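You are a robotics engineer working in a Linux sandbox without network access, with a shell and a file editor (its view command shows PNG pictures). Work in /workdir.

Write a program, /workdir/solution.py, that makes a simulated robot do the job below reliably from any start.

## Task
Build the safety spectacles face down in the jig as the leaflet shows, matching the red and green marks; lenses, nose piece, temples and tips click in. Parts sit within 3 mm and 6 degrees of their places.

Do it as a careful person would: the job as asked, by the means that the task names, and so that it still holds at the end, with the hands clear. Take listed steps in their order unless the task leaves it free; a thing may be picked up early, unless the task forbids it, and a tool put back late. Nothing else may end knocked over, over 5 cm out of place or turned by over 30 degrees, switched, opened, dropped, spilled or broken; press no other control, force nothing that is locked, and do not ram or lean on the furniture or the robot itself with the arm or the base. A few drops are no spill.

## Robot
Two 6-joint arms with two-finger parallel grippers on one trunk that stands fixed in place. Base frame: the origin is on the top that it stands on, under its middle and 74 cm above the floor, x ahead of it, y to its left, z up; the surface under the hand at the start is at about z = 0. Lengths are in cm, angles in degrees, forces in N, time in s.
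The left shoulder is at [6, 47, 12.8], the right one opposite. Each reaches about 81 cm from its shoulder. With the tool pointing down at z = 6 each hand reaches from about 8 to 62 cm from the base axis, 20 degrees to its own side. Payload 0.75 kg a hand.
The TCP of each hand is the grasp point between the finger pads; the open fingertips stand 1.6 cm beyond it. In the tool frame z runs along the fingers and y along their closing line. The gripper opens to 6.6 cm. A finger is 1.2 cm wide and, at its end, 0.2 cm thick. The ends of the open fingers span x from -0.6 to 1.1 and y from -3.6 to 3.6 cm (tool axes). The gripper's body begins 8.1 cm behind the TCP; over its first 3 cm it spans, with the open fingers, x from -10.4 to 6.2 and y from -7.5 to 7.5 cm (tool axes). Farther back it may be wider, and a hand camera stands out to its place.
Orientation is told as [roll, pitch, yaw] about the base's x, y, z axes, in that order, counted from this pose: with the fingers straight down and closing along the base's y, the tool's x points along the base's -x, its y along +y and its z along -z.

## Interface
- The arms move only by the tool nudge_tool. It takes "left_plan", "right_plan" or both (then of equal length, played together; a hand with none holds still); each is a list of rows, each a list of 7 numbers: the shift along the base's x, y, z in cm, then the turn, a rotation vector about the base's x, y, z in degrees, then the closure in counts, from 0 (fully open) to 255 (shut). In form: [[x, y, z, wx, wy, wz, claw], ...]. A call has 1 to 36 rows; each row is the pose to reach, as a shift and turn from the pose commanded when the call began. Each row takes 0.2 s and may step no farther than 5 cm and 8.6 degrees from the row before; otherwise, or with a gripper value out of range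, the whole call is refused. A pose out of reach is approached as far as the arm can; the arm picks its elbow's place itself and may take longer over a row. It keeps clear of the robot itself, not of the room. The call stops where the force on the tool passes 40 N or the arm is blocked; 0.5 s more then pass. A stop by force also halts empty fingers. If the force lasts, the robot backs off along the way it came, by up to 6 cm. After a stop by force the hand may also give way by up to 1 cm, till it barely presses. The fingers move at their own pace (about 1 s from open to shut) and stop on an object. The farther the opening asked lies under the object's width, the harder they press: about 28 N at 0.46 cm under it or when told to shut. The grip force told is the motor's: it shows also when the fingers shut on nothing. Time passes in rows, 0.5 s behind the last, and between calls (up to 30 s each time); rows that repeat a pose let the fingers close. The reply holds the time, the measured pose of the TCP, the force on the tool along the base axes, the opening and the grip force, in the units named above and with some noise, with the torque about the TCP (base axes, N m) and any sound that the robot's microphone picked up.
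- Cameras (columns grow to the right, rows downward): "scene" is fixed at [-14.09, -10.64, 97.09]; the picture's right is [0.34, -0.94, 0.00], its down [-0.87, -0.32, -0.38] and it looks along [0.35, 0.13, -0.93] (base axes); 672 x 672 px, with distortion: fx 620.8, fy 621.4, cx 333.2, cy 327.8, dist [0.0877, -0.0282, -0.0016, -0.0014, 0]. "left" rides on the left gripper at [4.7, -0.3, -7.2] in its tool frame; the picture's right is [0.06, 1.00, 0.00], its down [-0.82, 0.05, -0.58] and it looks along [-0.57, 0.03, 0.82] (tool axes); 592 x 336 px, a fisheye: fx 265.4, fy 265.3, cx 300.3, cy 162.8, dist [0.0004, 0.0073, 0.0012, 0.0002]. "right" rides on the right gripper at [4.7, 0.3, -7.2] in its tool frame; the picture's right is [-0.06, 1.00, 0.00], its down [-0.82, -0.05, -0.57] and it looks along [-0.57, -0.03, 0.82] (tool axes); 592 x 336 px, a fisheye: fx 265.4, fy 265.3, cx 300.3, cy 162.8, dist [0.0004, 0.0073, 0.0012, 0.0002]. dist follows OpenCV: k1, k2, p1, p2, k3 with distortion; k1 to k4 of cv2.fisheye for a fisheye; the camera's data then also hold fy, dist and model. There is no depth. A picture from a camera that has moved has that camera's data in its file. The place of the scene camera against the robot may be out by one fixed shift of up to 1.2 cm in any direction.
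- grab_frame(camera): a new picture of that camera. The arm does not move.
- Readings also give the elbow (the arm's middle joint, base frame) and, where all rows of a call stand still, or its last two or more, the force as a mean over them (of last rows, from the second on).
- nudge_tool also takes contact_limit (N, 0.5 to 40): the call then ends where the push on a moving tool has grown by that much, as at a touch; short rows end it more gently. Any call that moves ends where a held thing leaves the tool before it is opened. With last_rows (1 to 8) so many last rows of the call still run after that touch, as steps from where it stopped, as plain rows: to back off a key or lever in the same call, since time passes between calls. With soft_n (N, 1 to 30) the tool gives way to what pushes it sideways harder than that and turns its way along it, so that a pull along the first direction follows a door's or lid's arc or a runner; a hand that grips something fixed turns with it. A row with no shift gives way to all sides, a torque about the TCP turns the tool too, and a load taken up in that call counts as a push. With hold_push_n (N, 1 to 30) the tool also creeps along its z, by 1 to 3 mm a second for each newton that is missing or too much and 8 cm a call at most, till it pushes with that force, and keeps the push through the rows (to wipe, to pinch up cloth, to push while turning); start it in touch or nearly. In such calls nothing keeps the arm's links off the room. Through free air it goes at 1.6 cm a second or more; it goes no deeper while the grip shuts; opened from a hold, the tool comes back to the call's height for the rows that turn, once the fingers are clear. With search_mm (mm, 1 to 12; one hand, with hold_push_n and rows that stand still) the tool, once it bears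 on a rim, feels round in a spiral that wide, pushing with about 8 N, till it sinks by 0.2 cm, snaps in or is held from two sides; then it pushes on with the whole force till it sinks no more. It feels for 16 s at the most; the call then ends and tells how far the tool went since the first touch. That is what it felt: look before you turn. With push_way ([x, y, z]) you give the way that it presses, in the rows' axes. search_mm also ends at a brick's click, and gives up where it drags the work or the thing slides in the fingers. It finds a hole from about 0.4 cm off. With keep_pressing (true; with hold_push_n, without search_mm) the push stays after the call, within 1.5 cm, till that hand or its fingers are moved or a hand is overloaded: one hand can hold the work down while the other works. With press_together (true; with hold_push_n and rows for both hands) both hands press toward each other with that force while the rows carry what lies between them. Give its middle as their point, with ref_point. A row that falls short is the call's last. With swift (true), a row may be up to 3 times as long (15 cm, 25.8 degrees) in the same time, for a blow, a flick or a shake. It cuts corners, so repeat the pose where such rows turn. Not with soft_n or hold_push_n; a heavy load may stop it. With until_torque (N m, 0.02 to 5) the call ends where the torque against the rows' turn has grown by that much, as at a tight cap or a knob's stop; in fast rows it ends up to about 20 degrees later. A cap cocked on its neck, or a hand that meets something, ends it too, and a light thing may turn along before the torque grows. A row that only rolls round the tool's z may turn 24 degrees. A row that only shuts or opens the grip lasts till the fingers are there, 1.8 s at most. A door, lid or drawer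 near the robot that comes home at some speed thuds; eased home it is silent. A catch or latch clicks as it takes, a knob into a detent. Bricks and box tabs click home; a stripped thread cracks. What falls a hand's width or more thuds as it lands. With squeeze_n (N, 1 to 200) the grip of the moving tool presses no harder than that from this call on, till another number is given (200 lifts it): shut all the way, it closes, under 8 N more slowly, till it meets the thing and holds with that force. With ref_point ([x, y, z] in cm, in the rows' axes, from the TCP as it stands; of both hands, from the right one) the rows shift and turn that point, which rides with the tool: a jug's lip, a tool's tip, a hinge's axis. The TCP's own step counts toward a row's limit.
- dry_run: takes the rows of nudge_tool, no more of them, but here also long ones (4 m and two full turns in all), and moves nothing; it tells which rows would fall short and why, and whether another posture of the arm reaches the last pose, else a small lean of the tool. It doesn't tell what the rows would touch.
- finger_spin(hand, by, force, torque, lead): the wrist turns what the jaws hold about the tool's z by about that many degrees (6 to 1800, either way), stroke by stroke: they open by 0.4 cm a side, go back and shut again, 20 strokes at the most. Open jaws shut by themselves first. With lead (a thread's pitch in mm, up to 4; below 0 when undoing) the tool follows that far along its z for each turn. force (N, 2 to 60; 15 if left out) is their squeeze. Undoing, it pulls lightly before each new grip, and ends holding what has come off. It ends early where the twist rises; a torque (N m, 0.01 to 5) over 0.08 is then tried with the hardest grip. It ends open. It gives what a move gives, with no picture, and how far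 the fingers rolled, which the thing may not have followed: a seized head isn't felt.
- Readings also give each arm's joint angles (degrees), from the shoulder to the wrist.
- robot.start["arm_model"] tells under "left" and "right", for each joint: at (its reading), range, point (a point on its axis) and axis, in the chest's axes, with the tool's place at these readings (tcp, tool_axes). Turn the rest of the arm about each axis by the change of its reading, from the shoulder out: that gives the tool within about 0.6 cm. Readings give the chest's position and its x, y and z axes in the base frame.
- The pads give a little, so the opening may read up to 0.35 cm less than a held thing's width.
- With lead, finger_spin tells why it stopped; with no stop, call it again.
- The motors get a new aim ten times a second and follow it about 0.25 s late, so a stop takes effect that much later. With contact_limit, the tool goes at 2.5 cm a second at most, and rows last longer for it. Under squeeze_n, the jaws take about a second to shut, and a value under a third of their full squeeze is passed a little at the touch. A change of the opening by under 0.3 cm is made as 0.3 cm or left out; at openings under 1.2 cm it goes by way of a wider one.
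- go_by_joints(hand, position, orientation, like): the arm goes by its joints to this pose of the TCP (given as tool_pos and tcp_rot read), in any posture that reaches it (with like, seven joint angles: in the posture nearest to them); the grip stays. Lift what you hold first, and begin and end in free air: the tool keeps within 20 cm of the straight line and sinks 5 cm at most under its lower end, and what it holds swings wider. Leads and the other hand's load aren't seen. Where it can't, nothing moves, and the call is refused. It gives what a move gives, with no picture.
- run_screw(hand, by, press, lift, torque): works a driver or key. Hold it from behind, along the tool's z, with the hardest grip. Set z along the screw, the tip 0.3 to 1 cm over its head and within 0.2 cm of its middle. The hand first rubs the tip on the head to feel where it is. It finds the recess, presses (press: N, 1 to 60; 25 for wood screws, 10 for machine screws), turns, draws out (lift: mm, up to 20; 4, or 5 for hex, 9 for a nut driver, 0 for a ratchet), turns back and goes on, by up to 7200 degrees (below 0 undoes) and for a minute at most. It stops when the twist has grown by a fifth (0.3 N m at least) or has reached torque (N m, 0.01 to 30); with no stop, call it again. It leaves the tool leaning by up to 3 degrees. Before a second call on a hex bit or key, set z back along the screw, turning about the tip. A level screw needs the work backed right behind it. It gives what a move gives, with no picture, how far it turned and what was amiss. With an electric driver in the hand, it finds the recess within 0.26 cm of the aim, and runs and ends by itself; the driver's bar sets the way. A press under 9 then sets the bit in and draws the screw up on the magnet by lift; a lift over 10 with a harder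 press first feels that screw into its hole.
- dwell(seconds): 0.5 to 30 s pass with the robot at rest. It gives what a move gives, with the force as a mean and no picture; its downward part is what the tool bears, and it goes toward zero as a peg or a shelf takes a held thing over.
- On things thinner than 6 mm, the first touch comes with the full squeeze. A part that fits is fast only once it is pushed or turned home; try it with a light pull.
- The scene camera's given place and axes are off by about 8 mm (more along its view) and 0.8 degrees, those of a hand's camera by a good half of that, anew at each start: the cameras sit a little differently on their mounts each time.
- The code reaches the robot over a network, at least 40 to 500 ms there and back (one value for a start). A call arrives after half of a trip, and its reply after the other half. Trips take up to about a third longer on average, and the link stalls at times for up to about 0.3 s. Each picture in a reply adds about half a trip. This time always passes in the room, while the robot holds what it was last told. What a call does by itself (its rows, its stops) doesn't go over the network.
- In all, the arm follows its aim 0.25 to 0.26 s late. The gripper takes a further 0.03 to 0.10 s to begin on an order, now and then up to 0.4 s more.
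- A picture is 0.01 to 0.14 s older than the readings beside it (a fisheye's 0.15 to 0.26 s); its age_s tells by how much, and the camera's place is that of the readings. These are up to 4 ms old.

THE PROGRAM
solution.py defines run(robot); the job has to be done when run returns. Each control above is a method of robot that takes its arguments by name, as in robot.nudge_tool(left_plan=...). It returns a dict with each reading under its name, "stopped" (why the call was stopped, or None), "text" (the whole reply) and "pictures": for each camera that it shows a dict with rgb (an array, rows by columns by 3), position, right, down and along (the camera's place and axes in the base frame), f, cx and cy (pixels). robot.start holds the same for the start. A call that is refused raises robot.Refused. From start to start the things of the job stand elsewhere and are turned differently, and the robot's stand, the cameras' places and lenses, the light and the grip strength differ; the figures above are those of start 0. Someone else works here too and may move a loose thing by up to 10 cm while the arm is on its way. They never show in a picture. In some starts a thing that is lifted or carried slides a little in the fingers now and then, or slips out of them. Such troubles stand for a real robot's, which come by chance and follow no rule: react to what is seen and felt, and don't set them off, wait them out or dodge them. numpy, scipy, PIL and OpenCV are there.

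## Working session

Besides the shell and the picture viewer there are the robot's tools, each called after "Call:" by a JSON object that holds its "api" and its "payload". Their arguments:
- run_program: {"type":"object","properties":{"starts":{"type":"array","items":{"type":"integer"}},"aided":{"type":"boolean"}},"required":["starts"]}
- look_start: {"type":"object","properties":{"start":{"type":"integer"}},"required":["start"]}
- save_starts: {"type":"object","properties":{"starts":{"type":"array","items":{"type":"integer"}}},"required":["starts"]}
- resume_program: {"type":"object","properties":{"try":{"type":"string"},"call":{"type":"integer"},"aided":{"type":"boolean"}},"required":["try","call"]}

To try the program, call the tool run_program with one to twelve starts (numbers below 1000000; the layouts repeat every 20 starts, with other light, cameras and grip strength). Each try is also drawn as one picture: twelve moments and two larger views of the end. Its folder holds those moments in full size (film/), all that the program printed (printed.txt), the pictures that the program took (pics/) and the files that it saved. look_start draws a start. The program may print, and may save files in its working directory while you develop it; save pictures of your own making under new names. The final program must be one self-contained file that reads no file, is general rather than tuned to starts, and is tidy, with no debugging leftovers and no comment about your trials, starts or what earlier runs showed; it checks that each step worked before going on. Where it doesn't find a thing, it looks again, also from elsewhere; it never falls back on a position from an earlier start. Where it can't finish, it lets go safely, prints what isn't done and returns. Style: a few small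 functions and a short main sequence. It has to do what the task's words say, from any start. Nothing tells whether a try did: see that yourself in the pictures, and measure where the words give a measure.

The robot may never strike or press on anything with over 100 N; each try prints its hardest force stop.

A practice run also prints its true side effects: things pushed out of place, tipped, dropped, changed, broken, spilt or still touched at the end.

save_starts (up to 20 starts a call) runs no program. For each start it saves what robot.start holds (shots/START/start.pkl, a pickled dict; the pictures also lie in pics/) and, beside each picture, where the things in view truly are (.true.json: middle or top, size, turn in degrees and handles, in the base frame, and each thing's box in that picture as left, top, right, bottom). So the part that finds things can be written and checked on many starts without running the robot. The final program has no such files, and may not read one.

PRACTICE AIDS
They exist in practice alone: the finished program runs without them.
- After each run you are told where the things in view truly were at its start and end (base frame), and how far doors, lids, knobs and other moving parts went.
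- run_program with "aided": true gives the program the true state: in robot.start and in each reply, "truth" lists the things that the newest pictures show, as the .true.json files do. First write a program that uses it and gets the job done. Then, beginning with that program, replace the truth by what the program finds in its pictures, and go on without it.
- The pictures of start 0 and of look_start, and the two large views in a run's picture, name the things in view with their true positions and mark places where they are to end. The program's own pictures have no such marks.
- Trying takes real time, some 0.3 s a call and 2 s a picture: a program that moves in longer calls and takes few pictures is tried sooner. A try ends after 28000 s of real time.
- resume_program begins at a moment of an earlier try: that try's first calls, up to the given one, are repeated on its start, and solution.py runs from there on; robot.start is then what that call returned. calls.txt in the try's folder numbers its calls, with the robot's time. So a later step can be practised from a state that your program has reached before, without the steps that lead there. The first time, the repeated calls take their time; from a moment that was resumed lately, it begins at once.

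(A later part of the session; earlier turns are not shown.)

```bash
cd /workdir; cat src/1_math.py src/2_shapes.py src/3_view.py src/4_world.py
```

```text
"""Builds the safety spectacles in the jig.

Solid models of the bench, the parts and the fingers are laid on the edges in the hand cameras' pictures.
One Kalman filter holds their poses together with the arms' joint offsets and the cameras' mounts, and the
hands are steered by it. Lengths are in cm; poses are 4x4 matrices in the base frame unless said otherwise.
"""
from collections import namedtuple
from itertools import islice, product

import cv2
import numpy as np
from scipy.linalg import expm
from scipy.ndimage import binary_dilation, binary_opening
from scipy.spatial import ConvexHull
from scipy.spatial.distance import cdist
from scipy.spatial.transform import Rotation


class Trouble(Exception):
    """A step did not work."""


def expect(holds, otherwise):
    if not holds:
        raise Trouble(otherwise)


# ---------------------------------------------------------------- poses

def pose(place=(0, 0, 0), turn=(0, 0, 0)):
    """A pose from a place and roll, pitch and yaw in degrees."""
    T = np.eye(4)
    T[:3, :3] = Rotation.from_euler('xyz', turn, degrees=True).as_matrix()
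    T[:3, 3] = place
    return T


def pose_from_axes(place, axes):
    T = pose(place)
    T[:3, :3] = Rotation.from_matrix(np.transpose(axes)).as_matrix()
    return T


inv = np.linalg.inv
DOWN = pose(turn=(0, 180, 0))  # the tool's axes with the fingers straight down


def raised(T, height):
    return pose((0, 0, height)) @ T


def apply(T, points):
    return np.asarray(points, float) @ T[:3, :3].T + T[:3, 3]


def screw(twist):
    """The motion along a twist (shift, turn in radians)."""
    x, y, z, a, b, c = twist
    return expm(np.array([[0, -c, b, x], [c, 0, -a, y], [-b, a, 0, z], [0, 0, 0, 0]]))


def adjoint(T):
    R = T[:3, :3]
    return np.block([[R, np.cross(T[:3, 3], R.T).T], [np.zeros((3, 3)), R]])


def gap(goal, T):
    """The shift and the rotation vector in degrees that take T to the goal."""
    return np.r_[goal[:3, 3] - T[:3, 3], Rotation.from_matrix(goal[:3, :3] @ T[:3, :3].T).as_rotvec(degrees=True)]


def lean(direction):
    """Degrees from straight up."""
    return np.degrees(np.arctan2(norm(direction[:2]), direction[2]))


def norm(v):
    return np.linalg.norm(v, axis=-1)


# ---------------------------------------------------------------- solid models

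COLOURS = {  # what faces up, what faces sideways
    'table': ((75, 150, 128), (75, 150, 128)), 'white': ((222, 220, 215), (130, 130, 120)),
    'metal': ((215, 215, 228), (120, 125, 130)), 'pin': ((150, 150, 150), (130, 130, 128)),
    'red': ((215, 70, 70),) * 2, 'green': ((70, 165, 90),) * 2, 'blue': ((60, 85, 165), (45, 70, 150)),
    'amber': ((205, 135, 10),) * 2, 'orange': ((200, 95, 20), (185, 85, 15)), 'grey': ((95, 98, 102),) * 2,
    'clear': ((140, 152, 152),) * 2, 'hole': ((35, 38, 50),) * 2, 'post': ((100, 100, 100),) * 2,
    'finger': ((25, 25, 25),) * 2, 'print': ((222, 220, 215), (130, 130, 120))}
MATERIALS = list(COLOURS)
SIDES = {'red': 1, 'green': -1}


def features(rgb):
    """Brightness and two hues, all little touched by exposure."""
    g = np.log(np.asarray(rgb, np.float32) + 25)
    return np.stack([g @ np.float32([.3, .55, .15]), g[..., 0] - g[..., 1], g[..., 2] - g[..., 1]], -1)


LOOKS = features([c for pair in COLOURS.values() for c in pair])


class Shape:
    """Convex solids, each (material, corners, spacing of the samples on its edges; 0 if it only hides things)."""

    def __init__(self, solids, berth=0):
        self.berth = berth  # how much wider the hands take it to be
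        hulls = [ConvexHull(corners) for _, corners, _ in solids]
        faces = [h.equations[np.unique(h.equations.round(5), axis=0, return_index=True)[1]] for h in hulls]
        self.planes = np.tile([0., 0, 0, -1], (len(solids), max(map(len, faces)), 1))
        for planes, own in zip(self.planes, faces):
            planes[:len(own)] = own
        self.materials = np.array([MATERIALS.index(s[0]) for s in solids])
        self.centres = np.array([(h.min_bound + h.max_bound) / 2 for h in hulls])
        self.radii = np.array([norm(h.points - c).max() for h, c in zip(hulls, self.centres)])
        wire = np.array([row[:3] for hull, radius in zip(hulls, self.radii) for row in self.samples(hull, .3 + radius / 15)])
        self.wire = np.vstack([wire[np.unique((wire / .3).round(), axis=0, return_index=True)[1]]] + [h.points for h in hulls])
        rows = np.reshape([[*row, material] for hull, solid, material in zip(hulls, solids, self.materials)
                           if solid[2] for row in self.samples(hull, solid[2])], (-1, 13))
        self.points, self.spans, self.normals = rows[:, :3], rows[:, 3:6], rows[:, 6:12].reshape(-1, 2, 3)
        self.edge_materials = rows[:, 12].astype(int)

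    @staticmethod
    def samples(hull, spacing):
        """Points along the edges, each with its piece of edge and the normals of the faces that meet there."""
        normals = hull.equations[:, :3]
        for i, triangle in enumerate(hull.simplices):
            for k, j in enumerate(hull.neighbors[i]):
                if j > i and normals[i] @ normals[j] < .9999:
                    a, b = hull.points[np.delete(triangle, k)]
                    n = max(1, round(norm(b - a) / spacing))
                    for m in range(n):
                        yield [*(a + (b - a) * (m + .5) / n), *((b - a) / n), *normals[i], *normals[j]]

    def fill(self, random):
        """Points spread through the shape, and their materials."""
        points = random.uniform(self.wire.min(0), self.wire.max(0), (12000, 3))
        materials = np.full(len(points), -1)
        for planes, material in zip(self.planes, self.materials):
            materials[(points @ planes[:, :3].T + planes[:, 3]).max(1) < 0] = material
        return points[materials >= 0][:1200], materials[materials >= 0][:1200]

    def cast(self, eye, rays, up):
        """For rays in the shape's frame: the distance to the first hit and the index of its looks."""
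        centres = self.centres - eye
        along = rays @ centres.T
        ray, solid = np.nonzero(((centres ** 2).sum(1) - along ** 2 < self.radii ** 2) & (along > -self.radii))
        normals = self.planes[solid, :, :3]
        slope = np.einsum('pfk,pk->pf', normals, rays[ray]) + 1e-15
        t = -(self.planes[..., :3] @ eye + self.planes[..., 3])[solid] / slope
        entries = np.where(slope < 0, t, -np.inf)
        face, entry = entries.argmax(1), entries.max(1)
        hit = np.nonzero((entry > 0) & (entry < np.where(slope > 0, t, np.inf).min(1)))[0]
        hit = hit[np.argsort(-entry[hit])]
        depth, label = np.full(len(rays), np.inf), np.zeros(len(rays), int)
        depth[ray[hit]] = entry[hit]
        label[ray[hit]] = 2 * self.materials[solid[hit]] + (normals[hit, face[hit]] @ up < .6)
        return depth, label


class Bulk:
    """Shapes at their poses, taken together to tell how near other things come."""

    def __init__(self, solids):
        most = max(shape.planes.shape[1] for shape, _ in solids)
        self.planes = np.vstack([np.pad(shape.planes, ((0, 0), (0, most - shape.planes.shape[1]), (0, 0)), 'edge') @ inv(T)
                                 - (0, 0, 0, shape.berth) for shape, T in solids])
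        self.centres = np.vstack([apply(T, shape.centres) for shape, T in solids])
        self.radii = np.concatenate([shape.radii + shape.berth for shape, _ in solids])
        self.wire = np.vstack([apply(T, shape.wire) for shape, T in solids])

    def distance(self, points, far):
        point, solid = np.nonzero(cdist(points, self.centres) < self.radii + far)
        return np.einsum('pfk,pk->pf', self.planes[solid], np.c_[points, np.ones(len(points))][point]).max(1).min(initial=far)

    def room(self, other, T, far=1.):
        """The gap to the other bulk at pose T, up to `far`."""
        return min(self.distance(apply(T, other.wire), far), other.distance(apply(inv(T), self.wire), far))


def box(xs, ys, zs, at=(0, 0)):
    return np.array([(x + at[0], y + at[1], z) for x in xs for y in ys for z in zs], float)


def slab(half_x, half_y, zs, at=(0, 0)):
    return box((-half_x, half_x), (-half_y, half_y), zs, at)


def prism(outline, zs):
    return np.array([(x, y, z) for x, y in outline for z in zs])


def plate(profile, half_y):
    return np.array([(x, y, z) for x, z in profile for y in (-half_y, half_y)])


def outline(radii, at=(0, 0), side=1):
    angles = np.linspace(0, 2 * np.pi, len(radii), endpoint=False)
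    return np.c_[radii * np.cos(angles), side * np.sin(angles) * radii] + at


def disc(radius, zs, at):
    return prism(outline(np.full(14, radius), at), zs)


LENS_RADII = np.array([1.95, 2.06, 2.33, 2.62, 2.63, 2.54, 2.62, 2.59, 2.3, 2.02,
                       1.94, 2., 2.05, 2.05, 2.07, 2.2, 2.56, 2.57, 2.32, 2.06])
RIM_PROFILE = [(-.14, 0), (-.16, .15), (.11, .57), (.35, .555), (.475, .47), (.465, .11), (.32, 0)]
RIM_Y, SOCKET_X, SOCKET_Y, BRIDGE_X = 3.7, 1., 7.21, .95


def bench_shape():
    """The table with the jig, the two trays and the test ball's block, about the middle of the jig's foot."""
    solids = [('table', slab(70, 90, (-9, -.02)), 0), ('metal', slab(4.96, 11, (-.01, .79)), .7),
              ('white', slab(3.77, 9.43, (.79, 3.01)), .5),
              ('white', slab(8.99, 9.5, (-.01, 1.4), (1, 25.02)), .7), ('white', slab(8, 10, (-.01, 1.43), (0, -25.02)), .7),
              ('hole', slab(.3, .3, (1.3, 1.432), (-3, -30.02)), .15), ('print', slab(2.3, 2.3, (0, 2.2), (18, 27)), 0)]
    for colour, side in SIDES.items():
        solids += [(colour, disc(.56, (2.9, 3.02), (-2.59, 8.52 * side)), .3),
                   ('post', disc(1., (1.4, 2.6), (6, 25.02 + 5 * side)), 0)]
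        for x, y in ((2.69, 5), (-2.67, 5), (1.02, 8.17)):
            pin = np.vstack([disc(.295, (3, 3.49), (x, y * side)), disc(.2, (3.62,), (x, y * side))])
            solids.append(('pin', pin, .2))
    return Shape(solids)


def leaflet_shape():
    """About the middle of its front edge."""
    return Shape([('print', plate([(0, 0), (0, .6), (15.2, 26.5), (15.9, 26.2), (1, 0)], 21), 1)], 1.5)


def stand_shape():
    """The robot's mast and the feet of its arms."""
    solids = [disc(5.5, (0, 3), (0, 0)), disc(3.5, (0, 60), (0, 0))]
    for y in (-47, 47):
        solids += [disc(11.5, (0, 2), (6, y)), disc(7, (0, 16), (6, y))]
    return Shape([('finger', solid, 0) for solid in solids])


def frame_shape():
    solids = [('blue', slab(.63, .9, (0, .59), (BRIDGE_X, 0)), .15), ('hole', slab(.3, .3, (.3, .592), (BRIDGE_X, 0)), .1)]
    for colour, side in SIDES.items():
        socket = (SOCKET_X, SOCKET_Y * side)
        solids += [('blue', slab(.78, .595, (0, 1.095), socket), .15), ('hole', slab(.37, .2, (.5, 1.097), socket), .1),
                   (colour, disc(.19, (1.09, 1.105), (1.58, SOCKET_Y * side)), .1),
                   ('blue', slab(.68, .2, (0, .5), (SOCKET_X, 6.5 * side)), 0)]
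        rim = np.array([prism(outline(LENS_RADII + out, (0, RIM_Y * side), side), (z,)) for out, z in RIM_PROFILE])
        solids += [('blue', np.vstack([rim[:, k - 1], rim[:, k]]), .3) for k in range(len(LENS_RADII))]
    return Shape(solids)


def lens_shape(colour):
    side = SIDES[colour]
    return Shape([('amber', prism(outline(LENS_RADII, side=side), (.05, .44)), .3),
                  (colour, disc(.4, (.3, .445), (.2, .66 * side)), .2)])


def nose_shape():
    """About the middle of the block's underside, with the peg below it."""
    prong = plate([(0, -.05), (0, .9), (-1.09, 1.33), (-1.92, .81), (-1.85, -.07)], .18)
    prong = apply(pose((-.54, .57, 0), (0, 0, -19)), prong)
    return Shape([('grey', slab(.57, .76, (0, .9)), .1), ('grey', slab(.26, .26, (-.52, 0)), .1),
                  ('grey', prong, .1), ('grey', prong * [1, -1, 1], .1)])


def temple_shape(colour):
    return Shape([('pin', slab(.3, .15, (0, .8)), .1), ('blue', slab(.425, .195, (.8, 4.43)), .2),
                  (colour, slab(.45, .2, (4.43, 5.63)), .15),
                  ('blue', np.vstack([slab(.43, .195, (5.63,)), slab(.265, .15, (9.6,))]), .2),
                  ('blue', slab(.25, .14, (9.6, 11.2)), .15),
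                  ('finger', slab(.27, .16, (11.08, 11.22)), 0)])  # its end may shine or not


def shield_shape():
    wing = [(-.63, 0), (-.63, 3.62), (-1.58, 3.51), (-2.8, 2.6), (-3.39, 1.19), (-3.39, 0)]
    return Shape([('clear', slab(.63, .39, (0, 2.16)), .15), ('clear', plate(wing, .12), .15)])


def tip_shape():
    neck = [(-.5, 1.68), (.5, 1.68), (.41, 2.6), (-.6, 2.55)]
    bend = [(-.6, 2.55), (.41, 2.6), (-1.57, 5.13), (-2.11, 5.14), (-2.39, 4.78), (-2.35, 4.43)]
    return Shape([('orange', slab(.5, .305, (0, 1.68)), .15), *(('orange', plate(p, .305), .15) for p in (neck, bend))])


def finger_shape(side):
    """In the tool frame, with the gripper shut."""
    end, waist = box((-.18, .83), (-.01, .11), (1.7,)), box((-1.7, 1.68), (.42, 1.92), (-2.5,))
    waist[:, 0] += (waist[:, 0] > 0) * (waist[:, 1] < 1) * .4
    root = box((-3, 3.2), (.5, 3.2), (-4.6, -6.5))
    return Shape([('finger', np.vstack([end, waist]) * [1, side, 1], .25), ('finger', np.vstack([waist, root]) * [1, side, 1], 0)])


def gripper_shape():
    """What lies behind the fingers: the camera, the rail, a second camera and the wrist."""
    return Shape([('finger', solid, 0) for solid in (
        plate([(2, -9), (2, -7.8), (5.2, -6.9), (6.3, -8.1), (5.2, -9.4)], 1.5),
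        box((-2.2, 2.4), (-7.5, 7.5), (-11.1, -8.1)), slab(3.2, 3.3, (-11.1, -6.5)),
        plate([(-3, -10.8), (-10.5, -9.5), (-11.7, -12), (-7, -14.7), (-3, -14)], 2.8), slab(4.2, 4.2, (-24, -11)))])

# ---------------------------------------------------------------- pictures

class View:
    """One picture with its lens model; T is the camera's pose as the robot tells it."""

    def __init__(self, picture):
        self.f = np.array([picture['f'], picture.get('fy', picture['f'])], float)
        self.centre = np.array([picture['cx'], picture['cy']], float)
        self.dist = np.array(picture.get('dist', np.zeros(5)), float)
        self.fisheye = picture.get('model') == 'fisheye'
        self.T = pose_from_axes(picture['position'], [picture['right'], picture['down'], picture['along']])
        self.rgb = cv2.GaussianBlur(np.asarray(picture['rgb'], np.float32), (0, 0), .6)
        self.size = np.array(self.rgb.shape[1::-1])

    def stretch(self, r):
        """How far out in the picture a ray lies, against how far out it would without distortion."""
        k = self.dist
        return np.polyval([*k[3::-1], 1] if self.fisheye else [k[4], k[1], k[0], 1], np.minimum(r, 1.5) ** 2)

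    def project(self, points):
        """The pixels of points in the camera's frame."""
        r, z = norm(points[..., :2]) + 1e-12, points[..., 2]
        out = np.arctan2(r, z) if self.fisheye else r / np.maximum(z, 1e-3)
        return points[..., :2] * (out * self.stretch(out) / r)[..., None] * self.f + self.centre

    def rays(self, pixels):
        flat = (pixels - self.centre) / self.f
        seen = out = norm(flat) + 1e-12
        for _ in range(6):
            out = seen / self.stretch(out)
        angle = out if self.fisheye else np.arctan(out)
        return np.c_[flat * (np.sin(angle) / seen)[:, None], np.cos(angle)]

    def shows(self, pixels):
        inside = ((pixels > 4) & (pixels < self.size - 5)).all(-1)
        return inside & (norm(pixels - self.centre) < 285) if self.fisheye else inside

    def cast(self, scene, eye, pixels):
        """Depth and looks of what the scene, a list of (shape, pose), shows at these pixels."""
        rays = self.rays(pixels) @ eye[:3, :3].T
        depth, label = np.full(len(rays), np.inf), np.zeros(len(rays), int)
        for shape, T in scene:
            own_depth, own_label = shape.cast(apply(inv(T), eye[:3, 3]), rays @ T[:3, :3], T[2, :3])
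            label = np.where(own_depth < depth, own_label, label)
            depth = np.minimum(depth, own_depth)
        return depth, label

    def edges(self, shape, T, scene, eye):
        """The samples on the shape's edges that should show: point, normal in the picture, change of looks, weight."""
        facing = np.einsum('nsk,nk->ns', shape.normals, apply(inv(T), eye[:3, 3]) - shape.points) > 0
        up = shape.normals @ T[2, :3] > .6
        i = np.nonzero((facing[:, 0] != facing[:, 1]) | (facing.all(1) & (up[:, 0] != up[:, 1])))[0]
        to_camera = inv(eye) @ T
        i = i[self.shows(self.project(apply(to_camera, shape.points[i])))]
        points, spans = apply(to_camera, shape.points[i]), shape.spans[i] @ to_camera[:3, :3].T
        pixels = self.project(points)
        along = self.project(points + spans / 2) - self.project(points - spans / 2)
        length = norm(along) + 1e-12
        across = along[:, ::-1] * [-1, 1] / length[:, None]
        probes = np.vstack([pixels + s * across for s in (-.05, .05, -1.6, 1.6)])
        depth, label = (a.reshape(4, -1) for a in self.cast(scene, eye, probes))
        change = LOOKS[label[1]] - LOOKS[label[0]]
        own = label // 2 == shape.edge_materials[i]
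        good = own[:2].any(0) & (depth[:2].min(0) > norm(points) - .12) & (norm(change) > .24)
        good &= (norm(LOOKS[label[:2]] - LOOKS[label[2:]]) < .2).all(0)
        good &= (own | (label // 2 != MATERIALS.index('finger')) | (depth > norm(points) + .6)).all(0)
        good &= (shape.edge_materials[i] != MATERIALS.index('clear')) | (depth.max(0) < 70)  # the room's looks are unknown
        good &= ~((shape.points[i, 2] == -.01) & (shape.spans[i, 2] == 0))  # a foot's edge lies in its own shadow
        return shape.points[i][good], across[good], change[good], np.minimum(length[good] / 5, 1)

    def locate(self, pixels, across, change, reach):
        """How far along each normal the picture shows that change of looks, and how clearly (0 to 1)."""
        offsets = np.arange(-2 * round(reach) - 2, 2 * round(reach) + 3) / 2
        profile = 0
        for aside in (-.8, 0, .8):
            at = (pixels + aside * across[:, ::-1] * [1, -1])[:, None] + offsets[:, None] * across[:, None]
            profile = profile + cv2.remap(self.rgb, at.astype(np.float32), None, cv2.INTER_LINEAR,
                                          borderMode=cv2.BORDER_REPLICATE) / 3
        looks, offsets, n = features(profile), offsets[1:-1], np.arange(len(pixels))
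        match = np.einsum('nsk,nk->ns', looks[:, 2:] - looks[:, :-2], change) / (change ** 2).sum(1)[:, None]
        peak = (match[:, 1:-1] >= match[:, :-2]) & (match[:, 1:-1] > match[:, 2:])
        score = peak * np.minimum(match[:, 1:-1], .3) * np.exp(-.5 * (offsets[1:-1] / (reach + .5)) ** 2)
        k = score.argmax(1) + 1
        clear = (score.max(1) > 0) * (match[n, k] > .07) * np.minimum(match[n, k] / .2, 1)
        slope = profile[:, 2:] - profile[:, :-2]
        steepness = np.einsum('nsk,nk->ns', slope, slope[n, k])
        near = np.clip(k[:, None] + np.arange(-2, 3), 1, len(offsets) - 2)
        k = near[n, steepness[n[:, None], near].argmax(1)]
        before, middle, after = (steepness[n, k + d] for d in (-1, 0, 1))
        return offsets[k] + np.clip((before - after) / np.minimum(before - 2 * middle + after, -1e-9) / 4, -.5, .5), clear

    def contrast(self, pixels, across, change, blur):
        """For each set of pixels, how well the blurred picture shows the changes of looks there (1: fully)."""
        looks = cv2.GaussianBlur(features(self.rgb), (0, 0), blur)
        ahead, behind = (cv2.remap(looks, (pixels + s * blur * across).astype(np.float32), None, cv2.INTER_NEAREST)
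                         for s in (1, -1))
        match = np.einsum('tnk,nk->tn', ahead - behind, change) / (change ** 2).sum(1) / .68
        return (match.clip(-.3, 1) * self.shows(pixels)).mean(1)


# ---------------------------------------------------------------- where things are

class Body:
    """Something with a pose T; its error is a twist in the base frame, held at `slot` in the world's state."""

    def __init__(self, world, name, T, shape=None):
        self.name, self.T, self.shape = name, T, shape
        self.slot = slice(len(world.cov), len(world.cov) + 6)
        self.base = None  # what it rides on
        self.tracked = True  # whether pictures are searched for its edges
        self.match = None  # the share of its edges that the last picture bore out
        world.cov = np.pad(world.cov, (0, 6))
        world.bodies.append(self)

    def correct(self, twist):
        self.T = screw(twist) @ self.T

    def solids(self):
        return [(self.shape, self.T)] if self.shape else []


class World:
    def __init__(self):
        self.bodies, self.cov = [], np.zeros((0, 0))
        self.random = np.random.default_rng(0)
        self.clicked = False  # whether a click has been heard since work on the present part began

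    def riders(self, body):
        """The body and all that moves with it."""
        return [body] + [r for b in self.bodies if b.base is body for r in self.riders(b)]

    def put(self, body, base, T):
        """Starts the body anew at pose T, as well known as its base."""
        body.base, body.T = base, T
        self.cov[body.slot] = self.cov[base.slot]
        self.cov[:, body.slot] = self.cov[:, base.slot]
        return body

    def loosen(self, body, shift, turn, about=None):
        """Admits that the body may have moved by about so much (cm, degrees) in the frame `about`, or its own."""
        spread = np.r_[np.broadcast_to(shift, 3), np.radians(np.broadcast_to(turn, 3))]
        effect = np.zeros((len(self.cov), 6))
        for rider in self.riders(body):
            effect[rider.slot] = adjoint(body.T if about is None else about) * spread
        self.cov += effect @ effect.T

    def move(self, body, step, cause=None, effect=None):
        """Moves the body and its riders; `effect` tells how the error of `cause` shows in that step."""
        change = np.eye(len(self.cov))
        for rider in self.riders(body):
            rider.T = step @ rider.T
            change[rider.slot, rider.slot] = adjoint(step)
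            if cause:
                change[rider.slot, cause.slot] = effect
        self.cov = change @ self.cov @ change.T

    def scene(self):
        return [solid for body in self.bodies for solid in body.solids()]

    def obstacles(self, *but):
        apart = [rider for body in but for rider in self.riders(body)]
        return Bulk([solid for body in self.bodies if body not in apart for solid in body.solids()])

    def sight(self, view, camera, body):
        """The body's visible edge samples, with how they move in the picture with the state; None if too few."""
        parts = [(apply(T, edges[0]), *edges[1:]) for shape, T in body.solids()
                 for edges in [view.edges(shape, T, self.scene(), camera.T)]]
        if sum(len(p[0]) for p in parts) < 8:
            return None
        points, across, change, weight = map(np.concatenate, zip(*parts))
        to_camera = inv(camera.T)
        pixels = view.project(apply(to_camera, points))
        pull = np.array([((view.project(apply(to_camera, points + d)) - pixels) * across).sum(1)
                         for d in np.eye(3) * 1e-4]).T * 1e4
        slope = np.zeros((len(points), len(self.cov)))
        slope[:, body.slot] = np.c_[pull, np.cross(points, pull)]
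        slope[:, camera.slot] -= slope[:, body.slot]
        return points, pixels, across, change, weight, slope

    def spread(self, slope):
        """How many pixels the less certain samples may be off."""
        return np.percentile(np.einsum('ni,ni->n', slope @ self.cov, slope), 80) ** .5

    def posterior(self, slope, weight):
        return np.linalg.solve(np.eye(len(self.cov)) + self.cov @ (slope.T * weight) @ slope, self.cov)

    def correct(self, errors):
        for body in self.bodies:
            body.correct(errors[body.slot])

    def search(self, view, camera, body):
        """Draws poses for a body whose place in the picture is too uncertain to follow its edges, and heeds the best."""
        points, pixels, across, change, weight, slope = self.sight(view, camera, body)
        few = self.random.permutation(len(points))[:150]
        pick = np.eye(len(self.cov))[body.slot] - np.eye(len(self.cov))[camera.slot]
        prior = pick @ self.cov @ pick.T
        middle, blur = points.mean(0), np.clip(self.spread(slope) / 4, 2, 8)
        twists = self.random.multivariate_normal(np.zeros(6), prior * 1.5, 4000, check_valid='ignore')
        for _ in range(4):
            turns = Rotation.from_rotvec(twists[:, 3:]).as_matrix()
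            moved = (points[few] - middle) @ turns.transpose(0, 2, 1) + (
                middle + twists[:, :3] + np.cross(twists[:, 3:], middle))[:, None]
            score = view.contrast(view.project(apply(inv(camera.T), moved)), across[few], change[few], blur)
            best = twists[np.argsort(-score)[:25]]
            scatter = .3 * np.cov(best.T) + prior * (blur / self.spread(slope) / 2) ** 2
            twists = np.repeat(best, 40, 0) + self.random.multivariate_normal(np.zeros(6), scatter, 1000, check_valid='ignore')
            blur = max(2, blur * .65)
        weight = np.full(len(points), 2 / len(points))
        self.cov = self.posterior(slope, weight)
        self.correct(self.cov @ (slope.T * weight) @ slope[:, body.slot] @ best[0])

    def fit(self, view, camera, bodies):
        """Corrects all poses by how the edges of these bodies lie in the picture."""
        for body in bodies:
            body.match = None
        for body in bodies:
            sight = self.sight(view, camera, body)
            if sight and self.spread(sight[-1]) > 5:
                self.search(view, camera, body)
        total, reach = np.zeros(len(self.cov)), {}
        for narrowing in (1, .6, .3, 0):
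            rows = []
            for body in bodies:
                if sight := self.sight(view, camera, body):
                    _, pixels, across, change, weight, slope = sight
                    wide = max(2, narrowing * reach.setdefault(body, np.clip(2 + 2.5 * self.spread(slope), 3, 12)))
                    miss, clear = view.locate(pixels, across, change, wide)
                    body.match = np.average((abs(miss) < 1) & (clear > 0), weights=weight)
                    belief = 1 if narrowing else np.clip((body.match - .4) / .3, 0, 1)
                    rows.append((slope, miss, weight * clear * belief, np.full(len(miss), wide / 4)))
            if not rows:
                return
            slope, miss, weight, scale = map(np.concatenate, zip(*rows))
            step = np.zeros(len(total))
            for softening in (3, 1.5, 1):
                trust = weight / (1 + ((miss - slope @ step) / scale / softening) ** 2)
                cov = self.posterior(slope, trust)
                step = cov @ (slope.T * trust) @ (miss + slope @ total) - total
            self.correct(step)
            total += step
        self.cov = (cov + cov.T) / 2

    def remember(self):
        return self.cov.copy(), [dict(vars(body)) for body in self.bodies]

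    def recall(self, memory):
        self.cov = memory[0].copy()
        for body, state in zip(self.bodies, memory[1]):
            vars(body).update(state)

    def observe(self, view, camera, bodies, doubts):
        """Fits the picture. Where a body in doubt is not borne out, it tries again with that body loosened."""
        before = self.remember()
        self.fit(view, camera, bodies)
        for body, looseness in doubts:
            if body.match is not None and body.match < .72:
                first, match = self.remember(), body.match
                self.recall(before)
                self.loosen(body, *looseness)
                loosened = self.remember()
                self.fit(view, camera, bodies)
                if (body.match or 0) > max(.65, match + .15):
                    before = loosened
                else:
                    self.recall(first)
```

```bash
cd /workdir; cat src/5_find.py src/6_arm.py
```

```text
# ---------------------------------------------------------------- loose parts

RANGES = {  # of the features, once a picture is balanced on the table's mat
    'blue': ((0, -1, .22), (6, .1, 2)), 'amber': ((4.3, .05, -3), (6, 1, -.45)), 'orange': ((4.2, .2, -2), (6, 1, -.3)),
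    'grey': ((0, -.26, -.25), (5.15, .12, .22)), 'clear': ((5, -.38, -.15), (5.5, .1, .15)),
    'red': ((4.3, .3, -.4), (6, 2, .4)), 'green': ((4.4, -2, -1), (6, -.2, .1))}
ALIKE = {'blue': ['blue'], 'amber': ['amber', 'orange'], 'orange': ['amber', 'orange', 'red'],
         'grey': ['grey', 'finger', 'post', 'pin', 'hole'], 'clear': ['clear', 'metal', 'post', 'pin']}


class Patch:
    """A patch of a part's colour in a picture, as a coarse map that outlines can be tried on."""
    CELLS = 44

    def __init__(self, view, eye, place, radius, own, marked, hidden):
        self.view, self.eye, self.place = view, eye, place
        self.pixel = np.argwhere(own).mean(0)[::-1]
        self.area = own.sum() * (norm(place - eye[:3, 3]) / view.f[0]) ** 2
        self.cell = 2.5 * radius * view.f[0] / norm(place - eye[:3, 3]) / self.CELLS
        side = int(self.CELLS * self.cell) + 1
        self.own, self.marked, self.hidden = (
            cv2.resize(cv2.getRectSubPix(np.float32(m), (side, side), self.pixel), (self.CELLS,) * 2,
                       interpolation=cv2.INTER_AREA).ravel() for m in (own, marked, hidden))
        self.own, self.cell = np.minimum(2.5 * self.own, 1), side / self.CELLS

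    def ray(self, offset=0):
        return self.eye[:3, :3] @ self.view.rays(self.pixel[None] + offset * self.cell)[0]

    def agreement(self, points, marks, offsets):
        """For each set of points, laid on the patch with that offset: how well it covers just the patch (1: fully)."""
        pixels = self.view.project(apply(inv(self.eye), points))
        cells = (pixels - pixels.mean(1, keepdims=True)) / self.cell + offsets[:, None] + self.CELLS / 2
        cells = cells.astype(int).clip(0, self.CELLS - 1) @ [1, self.CELLS]
        covered = np.zeros((len(points), self.CELLS ** 2), np.float32)
        np.put_along_axis(covered, cells, 1, 1)
        cover = covered @ (self.own - (1 - self.own) * (1 - self.hidden)) / self.own.sum()
        return cover + .1 * self.marked[cells[:, marks]].sum(1) / max(1, marks.sum())


def patches(world, view, camera, part):
    """What the picture shows in the part's colours and of about its size, and no known thing accounts for."""
    pixels = np.indices(view.size)[:, ::2, ::2].T
    depth, label = (cv2.resize(np.float32(a).reshape(pixels.shape[:2]), view.size, interpolation=cv2.INTER_NEAREST)
                    for a in view.cast(world.scene(), camera.T, pixels.reshape(-1, 2)))
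    taken = np.isin(label // 2, [MATERIALS.index(m) for m in ALIKE[part.kind.material] + ['print']])
    taken = binary_dilation(taken | (label % 2 == 1) & (part.kind.material in ('grey', 'clear')), iterations=2)
    looks = features(view.rgb)
    mat = looks[(label == 0) & (depth < np.inf) & (looks[..., 1] < -.3)]
    looks += LOOKS[0] - (np.median(mat, 0) if len(mat) else LOOKS[0])
    shown = {material: cv2.inRange(looks, *limits) > 0 for material, limits in RANGES.items()}
    mask = binary_opening(shown[part.kind.material] & ~taken, np.ones((2, 2)))
    count, blobs = cv2.connectedComponents(np.uint8(binary_dilation(mask, iterations=2)))
    for own in (mask & (blobs == k) for k in range(1, count)):
        if part.kind is LENS:
            own = cv2.fillConvexPoly(np.uint8(own), cv2.convexHull(np.argwhere(own)[:, ::-1]), 1) > 0
        far = min(np.median(depth[own]), 1e3) - .7
        place = apply(camera.T, far * view.rays(np.argwhere(own).mean(0)[None, ::-1])[0])
        marks = {colour: own & shown[colour] for colour in SIDES}
        if part.kind is LENS and max(marks, key=lambda colour: marks[colour].sum()) != part.colour:
            continue
        if part.kind.areas[0] < own.sum() * (far / view.f[0]) ** 2 < part.kind.areas[1] and (abs(place - (26, 0, 0)) < (32, 56, 6)).all():
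            yield Patch(view, camera.T, place, part.radius, own, shown.get(part.colour, own),
                        (depth < far - part.radius / 2) | taken)


def crossing(eyes, rays):
    """The point of the last ray that lies nearest to the others."""
    across = np.eye(3) - rays[:, :, None] * rays[:, None]
    point = np.linalg.solve(across.sum(0), np.einsum('nij,nj->i', across, eyes))
    return eyes[-1] + rays[-1] * (rays[-1] @ (point - eyes[-1]))


def recognise(part, seen, random):
    """The pose in which the part's outline best covers the patches seen of it, and how well."""
    points, materials = part.model.fill(random)
    middle, marks = points.mean(0), np.isin(materials, [MATERIALS.index(m) for m in SIDES])
    eyes = np.array([patch.eye[:3, 3] for patch in seen])
    place = crossing(eyes, np.array([patch.ray() for patch in seen]))

    def rate(turns, offsets):
        moved = (points - middle) @ turns.as_matrix().transpose(0, 2, 1) + place
        return (np.mean([patch.agreement(moved, marks, offsets[:, i]) for i, patch in enumerate(seen)], 0)
                + .02 * turns.as_matrix()[:, 2, 2])

    turns, offsets = Rotation.random(3000, random), np.zeros((3000, len(seen), 2))
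    best = np.argsort(-rate(turns, offsets))[:60]
    for spread in (1, .7, .5, .35, .25, .15):
        fresh = np.arange(len(best) * 16) % 16 > 0
        turns, offsets = turns[np.repeat(best, 16)], offsets[np.repeat(best, 16)]
        turns = Rotation.from_rotvec(random.normal(0, .14 * spread, (len(fresh), 3)) * fresh[:, None]) * turns
        offsets = offsets + random.normal(0, spread, offsets.shape) * fresh[:, None, None]
        scores = rate(turns, offsets)
        best = scores.reshape(-1, 16).argmax(1) + np.arange(0, len(fresh), 16)
        best = best[np.argsort(-scores[best])[:int(.7 * len(best))]]
    T = pose(crossing(eyes, np.array([patch.ray(offset) for patch, offset in zip(seen, offsets[best[0]])])))
    T[:3, :3] = turns[best[0]].as_matrix()
    return T @ pose(-middle), scores[best[0]]


# ---------------------------------------------------------------- arms

JOINTS = [0, 1, 3, 4, 5, 6]
UPPER_ARM, FOREARM, HAND, REACH = np.array([5.95, 0, 30]), 30., 20., 59.
LIMITS = np.radians([(-150, 150), (-95, 69), (15, 165), (-150, 150), (12, 120), (-168, 168)]).T
SLACK = np.array([.12, .9, .3, .25, .25, .25])  # degrees that a joint lets its aim run ahead before it follows
PAD = np.array([.33, 0, 1.7])  # the middle of the fingertips' ends in the tool frame
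FULL_WIDTH = 6.6


def hold(point, turn=(0, 0, 0)):
    """The tool's pose with its fingertips at that point."""
    return pose(point, turn) @ DOWN @ pose(-PAD)


def backed(T, share=1.):
    """The tool's pose on its way to a grip or from it."""
    return raised(T @ pose((0, 0, -2.5 * share)), 1.5 * share)


class JointOffsets(Body):
    """True less told joint angles, in radians."""

    def __init__(self, world, name):
        super().__init__(world, name, None)
        self.angles = np.zeros(6)

    def correct(self, errors):
        self.angles = self.angles + errors


class Arm(Body):
    """An arm's geometry with its gripper and camera; T is the tool's true pose."""

    def __init__(self, start, world, side):
        model = start['arm_model'][side]
        self.world, self.side = world, side
        self.shoulder = np.add(model['point'][1], start['chest position'])
        self.signs = np.where([1, 0, 0, 1, 0, 1], np.sign(model['axis'][0][2]), 1)
        self.fingers, self.gripper = {s: finger_shape(s) for s in (1, -1)}, gripper_shape()
        self.housing = Bulk([(self.gripper, np.eye(4))])
        self.read(start)
        self.offsets = JointOffsets(world, side + ' joints')
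        super().__init__(world, side + ' hand', self.told)
        effect = np.zeros((len(world.cov), 6))
        effect[self.offsets.slot], effect[self.slot] = np.eye(6), self.twists(self.angles)
        effect *= np.radians([.8, .8, 1, 2.5, 2, 2.5])
        world.cov += effect @ effect.T
        world.loosen(self, .1, .2)
        eye = View(start['pictures'][side]).T
        self.told_mount = inv(self.told) @ eye
        self.camera = world.put(Body(world, side + ' camera', eye), self, eye)
        world.loosen(self.camera, .35, .45)

    def read(self, reply):
        self.told = pose(reply[self.side + '_tool_pos'], reply[self.side + '_tcp_rot']) @ DOWN
        self.angles = np.radians(reply[self.side + '_joint angles'])[JOINTS]
        self.width = reply[self.side + '_grip_width']
        self.force = np.array(reply[self.side + '_contact_force'])

    def links(self, angles):
        """The frame after each joint, with the number of the axis that it turns about."""
        T = np.eye(4)
        for offset, axis, angle in zip((self.shoulder, 0, UPPER_ARM, (0, 0, FOREARM), 0, 0), (2, 1, 1, 2, 1, 2),
                                       angles * self.signs):
            link, i, j = np.eye(4), (axis + 1) % 3, (axis + 2) % 3
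            link[:3, 3], link[[i, i, j, j], [i, j, i, j]] = offset, (np.cos(angle), -np.sin(angle), np.sin(angle), np.cos(angle))
            T = T @ link
            yield T, axis

    def tool(self, angles):
        return list(self.links(angles))[-1][0] @ pose((0, 0, HAND))

    def twists(self, angles):
        return np.transpose([adjoint(T)[:, 3 + axis] for T, axis in self.links(angles)]) * self.signs

    def jacobian(self):
        """Shift and turn of the tool, in cm and degrees, for a degree of each joint."""
        twists = adjoint(pose(-self.told[:3, 3])) @ self.twists(self.angles)
        return np.vstack([np.radians(twists[:3]), twists[3:]])

    def posture(self, T, spare=0.):
        """The told joint angles that put the tool truly at T; None if that is out of reach or too near the mast."""
        wrist = apply(T, (0, 0, -HAND)) - self.shoulder
        upper, span, out = norm(UPPER_ARM), norm(wrist), norm(wrist[:2])
        nearest = self.shoulder[:2] + wrist[:2] * np.clip(-self.shoulder[:2] @ wrist[:2] / out ** 2, 0, 1)
        if not 16 < span < upper + FOREARM or out < 10 or norm(nearest) < 8:
            return None
        crook, swing = np.arctan2(UPPER_ARM[0], UPPER_ARM[2]), np.arctan2(wrist[1], wrist[0])
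        lean = np.arctan2(out, wrist[2]) - np.arccos((upper ** 2 + span ** 2 - FOREARM ** 2) / (2 * upper * span)) - crook
        bend = np.arccos((span ** 2 - upper ** 2 - FOREARM ** 2) / (2 * upper * FOREARM)) + crook
        turn = Rotation.from_euler('ZY', (swing, lean + bend)).inv() * Rotation.from_matrix(T[:3, :3])
        angles = np.r_[swing, lean, bend, turn.as_euler('ZYZ')] * self.signs - self.offsets.angles
        span = np.sqrt(upper ** 2 + FOREARM ** 2 + 2 * upper * FOREARM * np.cos(angles[2] - crook))
        inside = (angles > LIMITS[0] + spare / 20) & (angles < LIMITS[1] - spare / 20)
        return angles if inside.all() and span < REACH - spare else None

    def follow(self, told, angles):
        """Carries the hand, and what rides on it, from that earlier reading to the present one."""
        before, after = (self.tool(q + self.offsets.angles) @ inv(self.tool(q)) @ T
                         for T, q in ((told, angles), (self.told, self.angles)))
        step = after @ inv(before)
        self.world.move(self, step, self.offsets, self.twists(self.angles + self.offsets.angles)
                        - adjoint(step) @ self.twists(angles + self.offsets.angles))
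        way = gap(self.told, told)
        far = min(1, norm(way[:3]) / 15 + norm(way[3:]) / 45) ** .5
        self.world.loosen(self, .012 + .08 * far, .05 + .15 * far)

    def jaws(self, width):
        return [(shape, pose((0, s * width / 2, 0))) for s, shape in self.fingers.items()]

    def solids(self):
        return [(shape, self.T @ T) for shape, T in self.jaws(self.width)] + [(self.gripper, self.T)]

    def load(self):
        return [body for body in self.world.riders(self) if body.shape]

    def bulk(self, width):
        """The gripper at that opening with what it holds, in the tool frame."""
        return Bulk(self.jaws(width) + [(self.gripper, np.eye(4))] + [(b.shape, inv(self.T) @ b.T) for b in self.load()])

    def clears(self, obstacles, T, width):
        return obstacles.room(self.housing, T, 1) > .8 and obstacles.room(Bulk(self.jaws(width)), T, .1) > .03

    def strain(self, *poses):
        """How awkward the worst of these poses is for the arm."""
        postures = [self.posture(T, 1) for T in poses]
        return max(np.inf if q is None else 1.5 + abs(q) @ (0, 0, -.8, .3, 0, .5) for q in postures)

    def route(self, goal):
        """Postures that lead to the goal clear of things: ways grow from both ends, mostly upward, till two of them join."""
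        obstacles, bulk, random = self.world.obstacles(self), self.bulk(self.width), self.world.random
        ends = [(T, obstacles.room(bulk, T, 2.5) - .15) for T in (self.T, goal)]

        def leg(a, b):
            return np.linspace(a, b, int(norm((b - a) * (28, 28, 24, 17, 17, 17))) + 2)

        def clear(a, b):
            return all(obstacles.room(bulk, T, 2.6) > min(margin, *(room + margin * norm(gap(T, E)[:3]) / 16 for E, room in ends))
                       for T in (self.tool(q + self.offsets.angles) for q in random.permutation(leg(a, b))))

        def straightened(stops):
            k = next((k for k in range(len(stops) - 1, 1, -1) if clear(stops[0], stops[k])), 1)
            return [leg(stops[0], stops[k])] + (straightened(stops[k:]) if k < len(stops) - 1 else [])

        ways = [[self.angles]], [[self.posture(goal)]]
        expect(ways[1][0][0] is not None, f'the {self.side} hand does not reach there')
        for k, margin in enumerate(2.5 * .998 ** np.arange(1000)):
            way, other = (side[random.integers(len(side))] for side in (ways[k % 2], ways[1 - k % 2]))
            if k:
                T, size = self.tool(way[-1] + self.offsets.angles), random.uniform(.2, min(2, .8 + k / 60))
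                shift, turn = random.normal((0, 0, 5), 2) * size, random.normal(0, 4, 3) * size
                way = way + [self.posture(pose(shift) @ T @ pose((0, 0, -2 * size), turn))]
                if way[-1] is None or not clear(*way[-2:]):
                    continue
                ways[k % 2].append(way)
            if clear(way[-1], other[-1]):
                return np.vstack(straightened((way + other[::-1])[::(1, -1)[k % 2]]))
        raise Trouble(f'no clear way for the {self.side} hand')


class Hand(Arm):
    """Moves an arm and looks through its camera."""

    def __init__(self, robot, world, side):
        super().__init__(robot.start, world, side)
        self.robot, self.claw, self.parked = robot, 0, False
        self.lag = np.zeros(6)  # how far each joint's aim is ahead within its slack
        self.lead = np.zeros(3)  # how far the aim has run ahead since the tool last stood free

    def listen(self, reply):
        self.world.clicked |= any(word in str(reply.get('heard')) for word in ('snap', 'click'))
        return reply

    def look(self, *watched):
        """Takes a picture; what a hand holds and the watched parts may turn out to have shifted."""
        view = View(self.listen(self.robot.grab_frame(camera=self.side))['pictures'][self.side])
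        before, self.told = self.told, view.T @ inv(self.told_mount)
        self.follow(before, self.angles)
        bodies = [body for body in self.world.bodies if body.shape and body.tracked]
        doubts = [(body, ((.25 * k, .03, .25 * k), (1, 7 * k, 1), body.base.T @ pose(PAD)))
                  for body in bodies if isinstance(body.base, Hand) for k in (1, 3)]
        self.world.observe(view, self.camera, bodies, doubts + [(body, (.25, 2.5)) for body in watched])
        return view

    def play(self, rows, **options):
        """Runs rows of shift and turn from the present aim, and notes how far the tool now lags behind it."""
        told, angles, lag = self.told, self.angles, self.jacobian() @ self.lag
        plan = [[*map(float, row), self.claw] for row in rows]
        reply = self.listen(self.robot.nudge_tool(**{self.side + '_plan': plan}, **options))
        self.read(reply)
        self.follow(told, angles)
        short = np.array(rows[-1]) - gap(self.told, told)
        self.lag = np.clip(np.linalg.lstsq(self.jacobian(), lag + short, rcond=1e-3)[0], -SLACK, SLACK)
        self.lead = self.lead + short[:3]
        self.stopped, self.parked = reply['stopped'], False
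        if self.stopped:
            self.lag, self.lead = np.zeros(6), np.zeros(3)
            expect('left the tool' not in self.stopped, 'it slipped out of the fingers')

    def shift(self, way):
        """Moves the aim by a shift and a turn."""
        way = np.r_[way, np.zeros(6 - len(way))]
        rows = int(max(norm(way[:3]) / 2, norm(way[3:]) / 6)) + 1
        self.play([way * k / rows for k in range(1, min(rows, 36) + 1)])

    def grip(self, width):
        """Opens or shuts the fingers to that width."""
        self.claw = int(np.clip(255 * (1 - width / FULL_WIDTH), 0, 255))
        self.play([np.zeros(6)] * 4)

    def step(self, goal):
        """Moves towards a pose, taking up the slack of the joints that have to turn back."""
        jacobian, way = self.jacobian(), gap(goal, self.T)
        turns = np.linalg.lstsq(jacobian, way, rcond=1e-3)[0]
        wanted = SLACK * np.clip(turns / (.08 + .05 * SLACK), -1, 1)
        self.shift(way + jacobian @ np.where((wanted - self.lag) * turns > 0, wanted - self.lag, 0))

    def go(self, goal, within=.4, tries=10):
        """Brings the tool straight to a pose, till the fingertips lie within that of their place along each axis."""
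        self.lead = np.zeros(3)
        for _ in range(tries):
            if abs(apply(goal, PAD) - apply(self.T, PAD)).max() < within and norm(gap(goal, self.T)[3:]) < 1 + 3 * within:
                return True
            self.step(goal)
            if self.stopped or self.force[2] > 11 or norm(self.force) > 20:
                self.relax()
                break
        return False

    def sink(self, body, goal, pace, push, give=3., care=0):
        """Lowers the tool without turning it and steers the body that rides on it to the goal's place.

        With care it goes slower while it is off to a side. It ends at a click, once it pushes that much harder,
        is pushed aside hard, or once the aim has run ahead by `give`.
        """
        limit, lead = max(self.force[2], 1) + push, self.lead[2]
        while (way := goal[:3, 3] - body.T[:3, 3])[2] < -.03 and not self.world.clicked:
            off = norm(way[:2]) + 1e-9
            self.shift([*way[:2] * np.clip(.04 / off, .5, 1), -np.clip(-way[2] - care * off, .05, pace)])
            if self.stopped or self.force[2] > limit or norm(self.force[:2]) > 22 or lead - self.lead[2] > give:
                break

    def feel(self):
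        """Lets the robot feel round for the hole under what it holds, and push it in."""
        self.play([np.zeros(6)] * 5, hold_push_n=15, push_way=[0, 0, -1], search_mm=2.5)

    def relax(self):
        """Takes back what the aim has run ahead, so that the tool presses no more."""
        self.shift(-self.lead)

    def lift(self, height):
        start = self.T
        for up in np.linspace(.7, height, int(height / 1.2) + 1):
            self.step(raised(start, up))

    def withdraw(self):
        start = self.T
        for share in (.2, .5, 1):
            self.step(backed(start, share))

    def travel(self, goal, within=.6):
        """Takes the tool to a pose by a clear way."""
        poses = [self.tool(q) for q in self.route(goal)]
        for k in range(0, len(poses) - 1, 24):
            self.play([gap(T, poses[k]) for T in poses[k + 1:k + 25]])
            expect(not self.stopped, f'the {self.side} hand was stopped: {self.stopped}')
        self.go(goal, within, tries=4)
```

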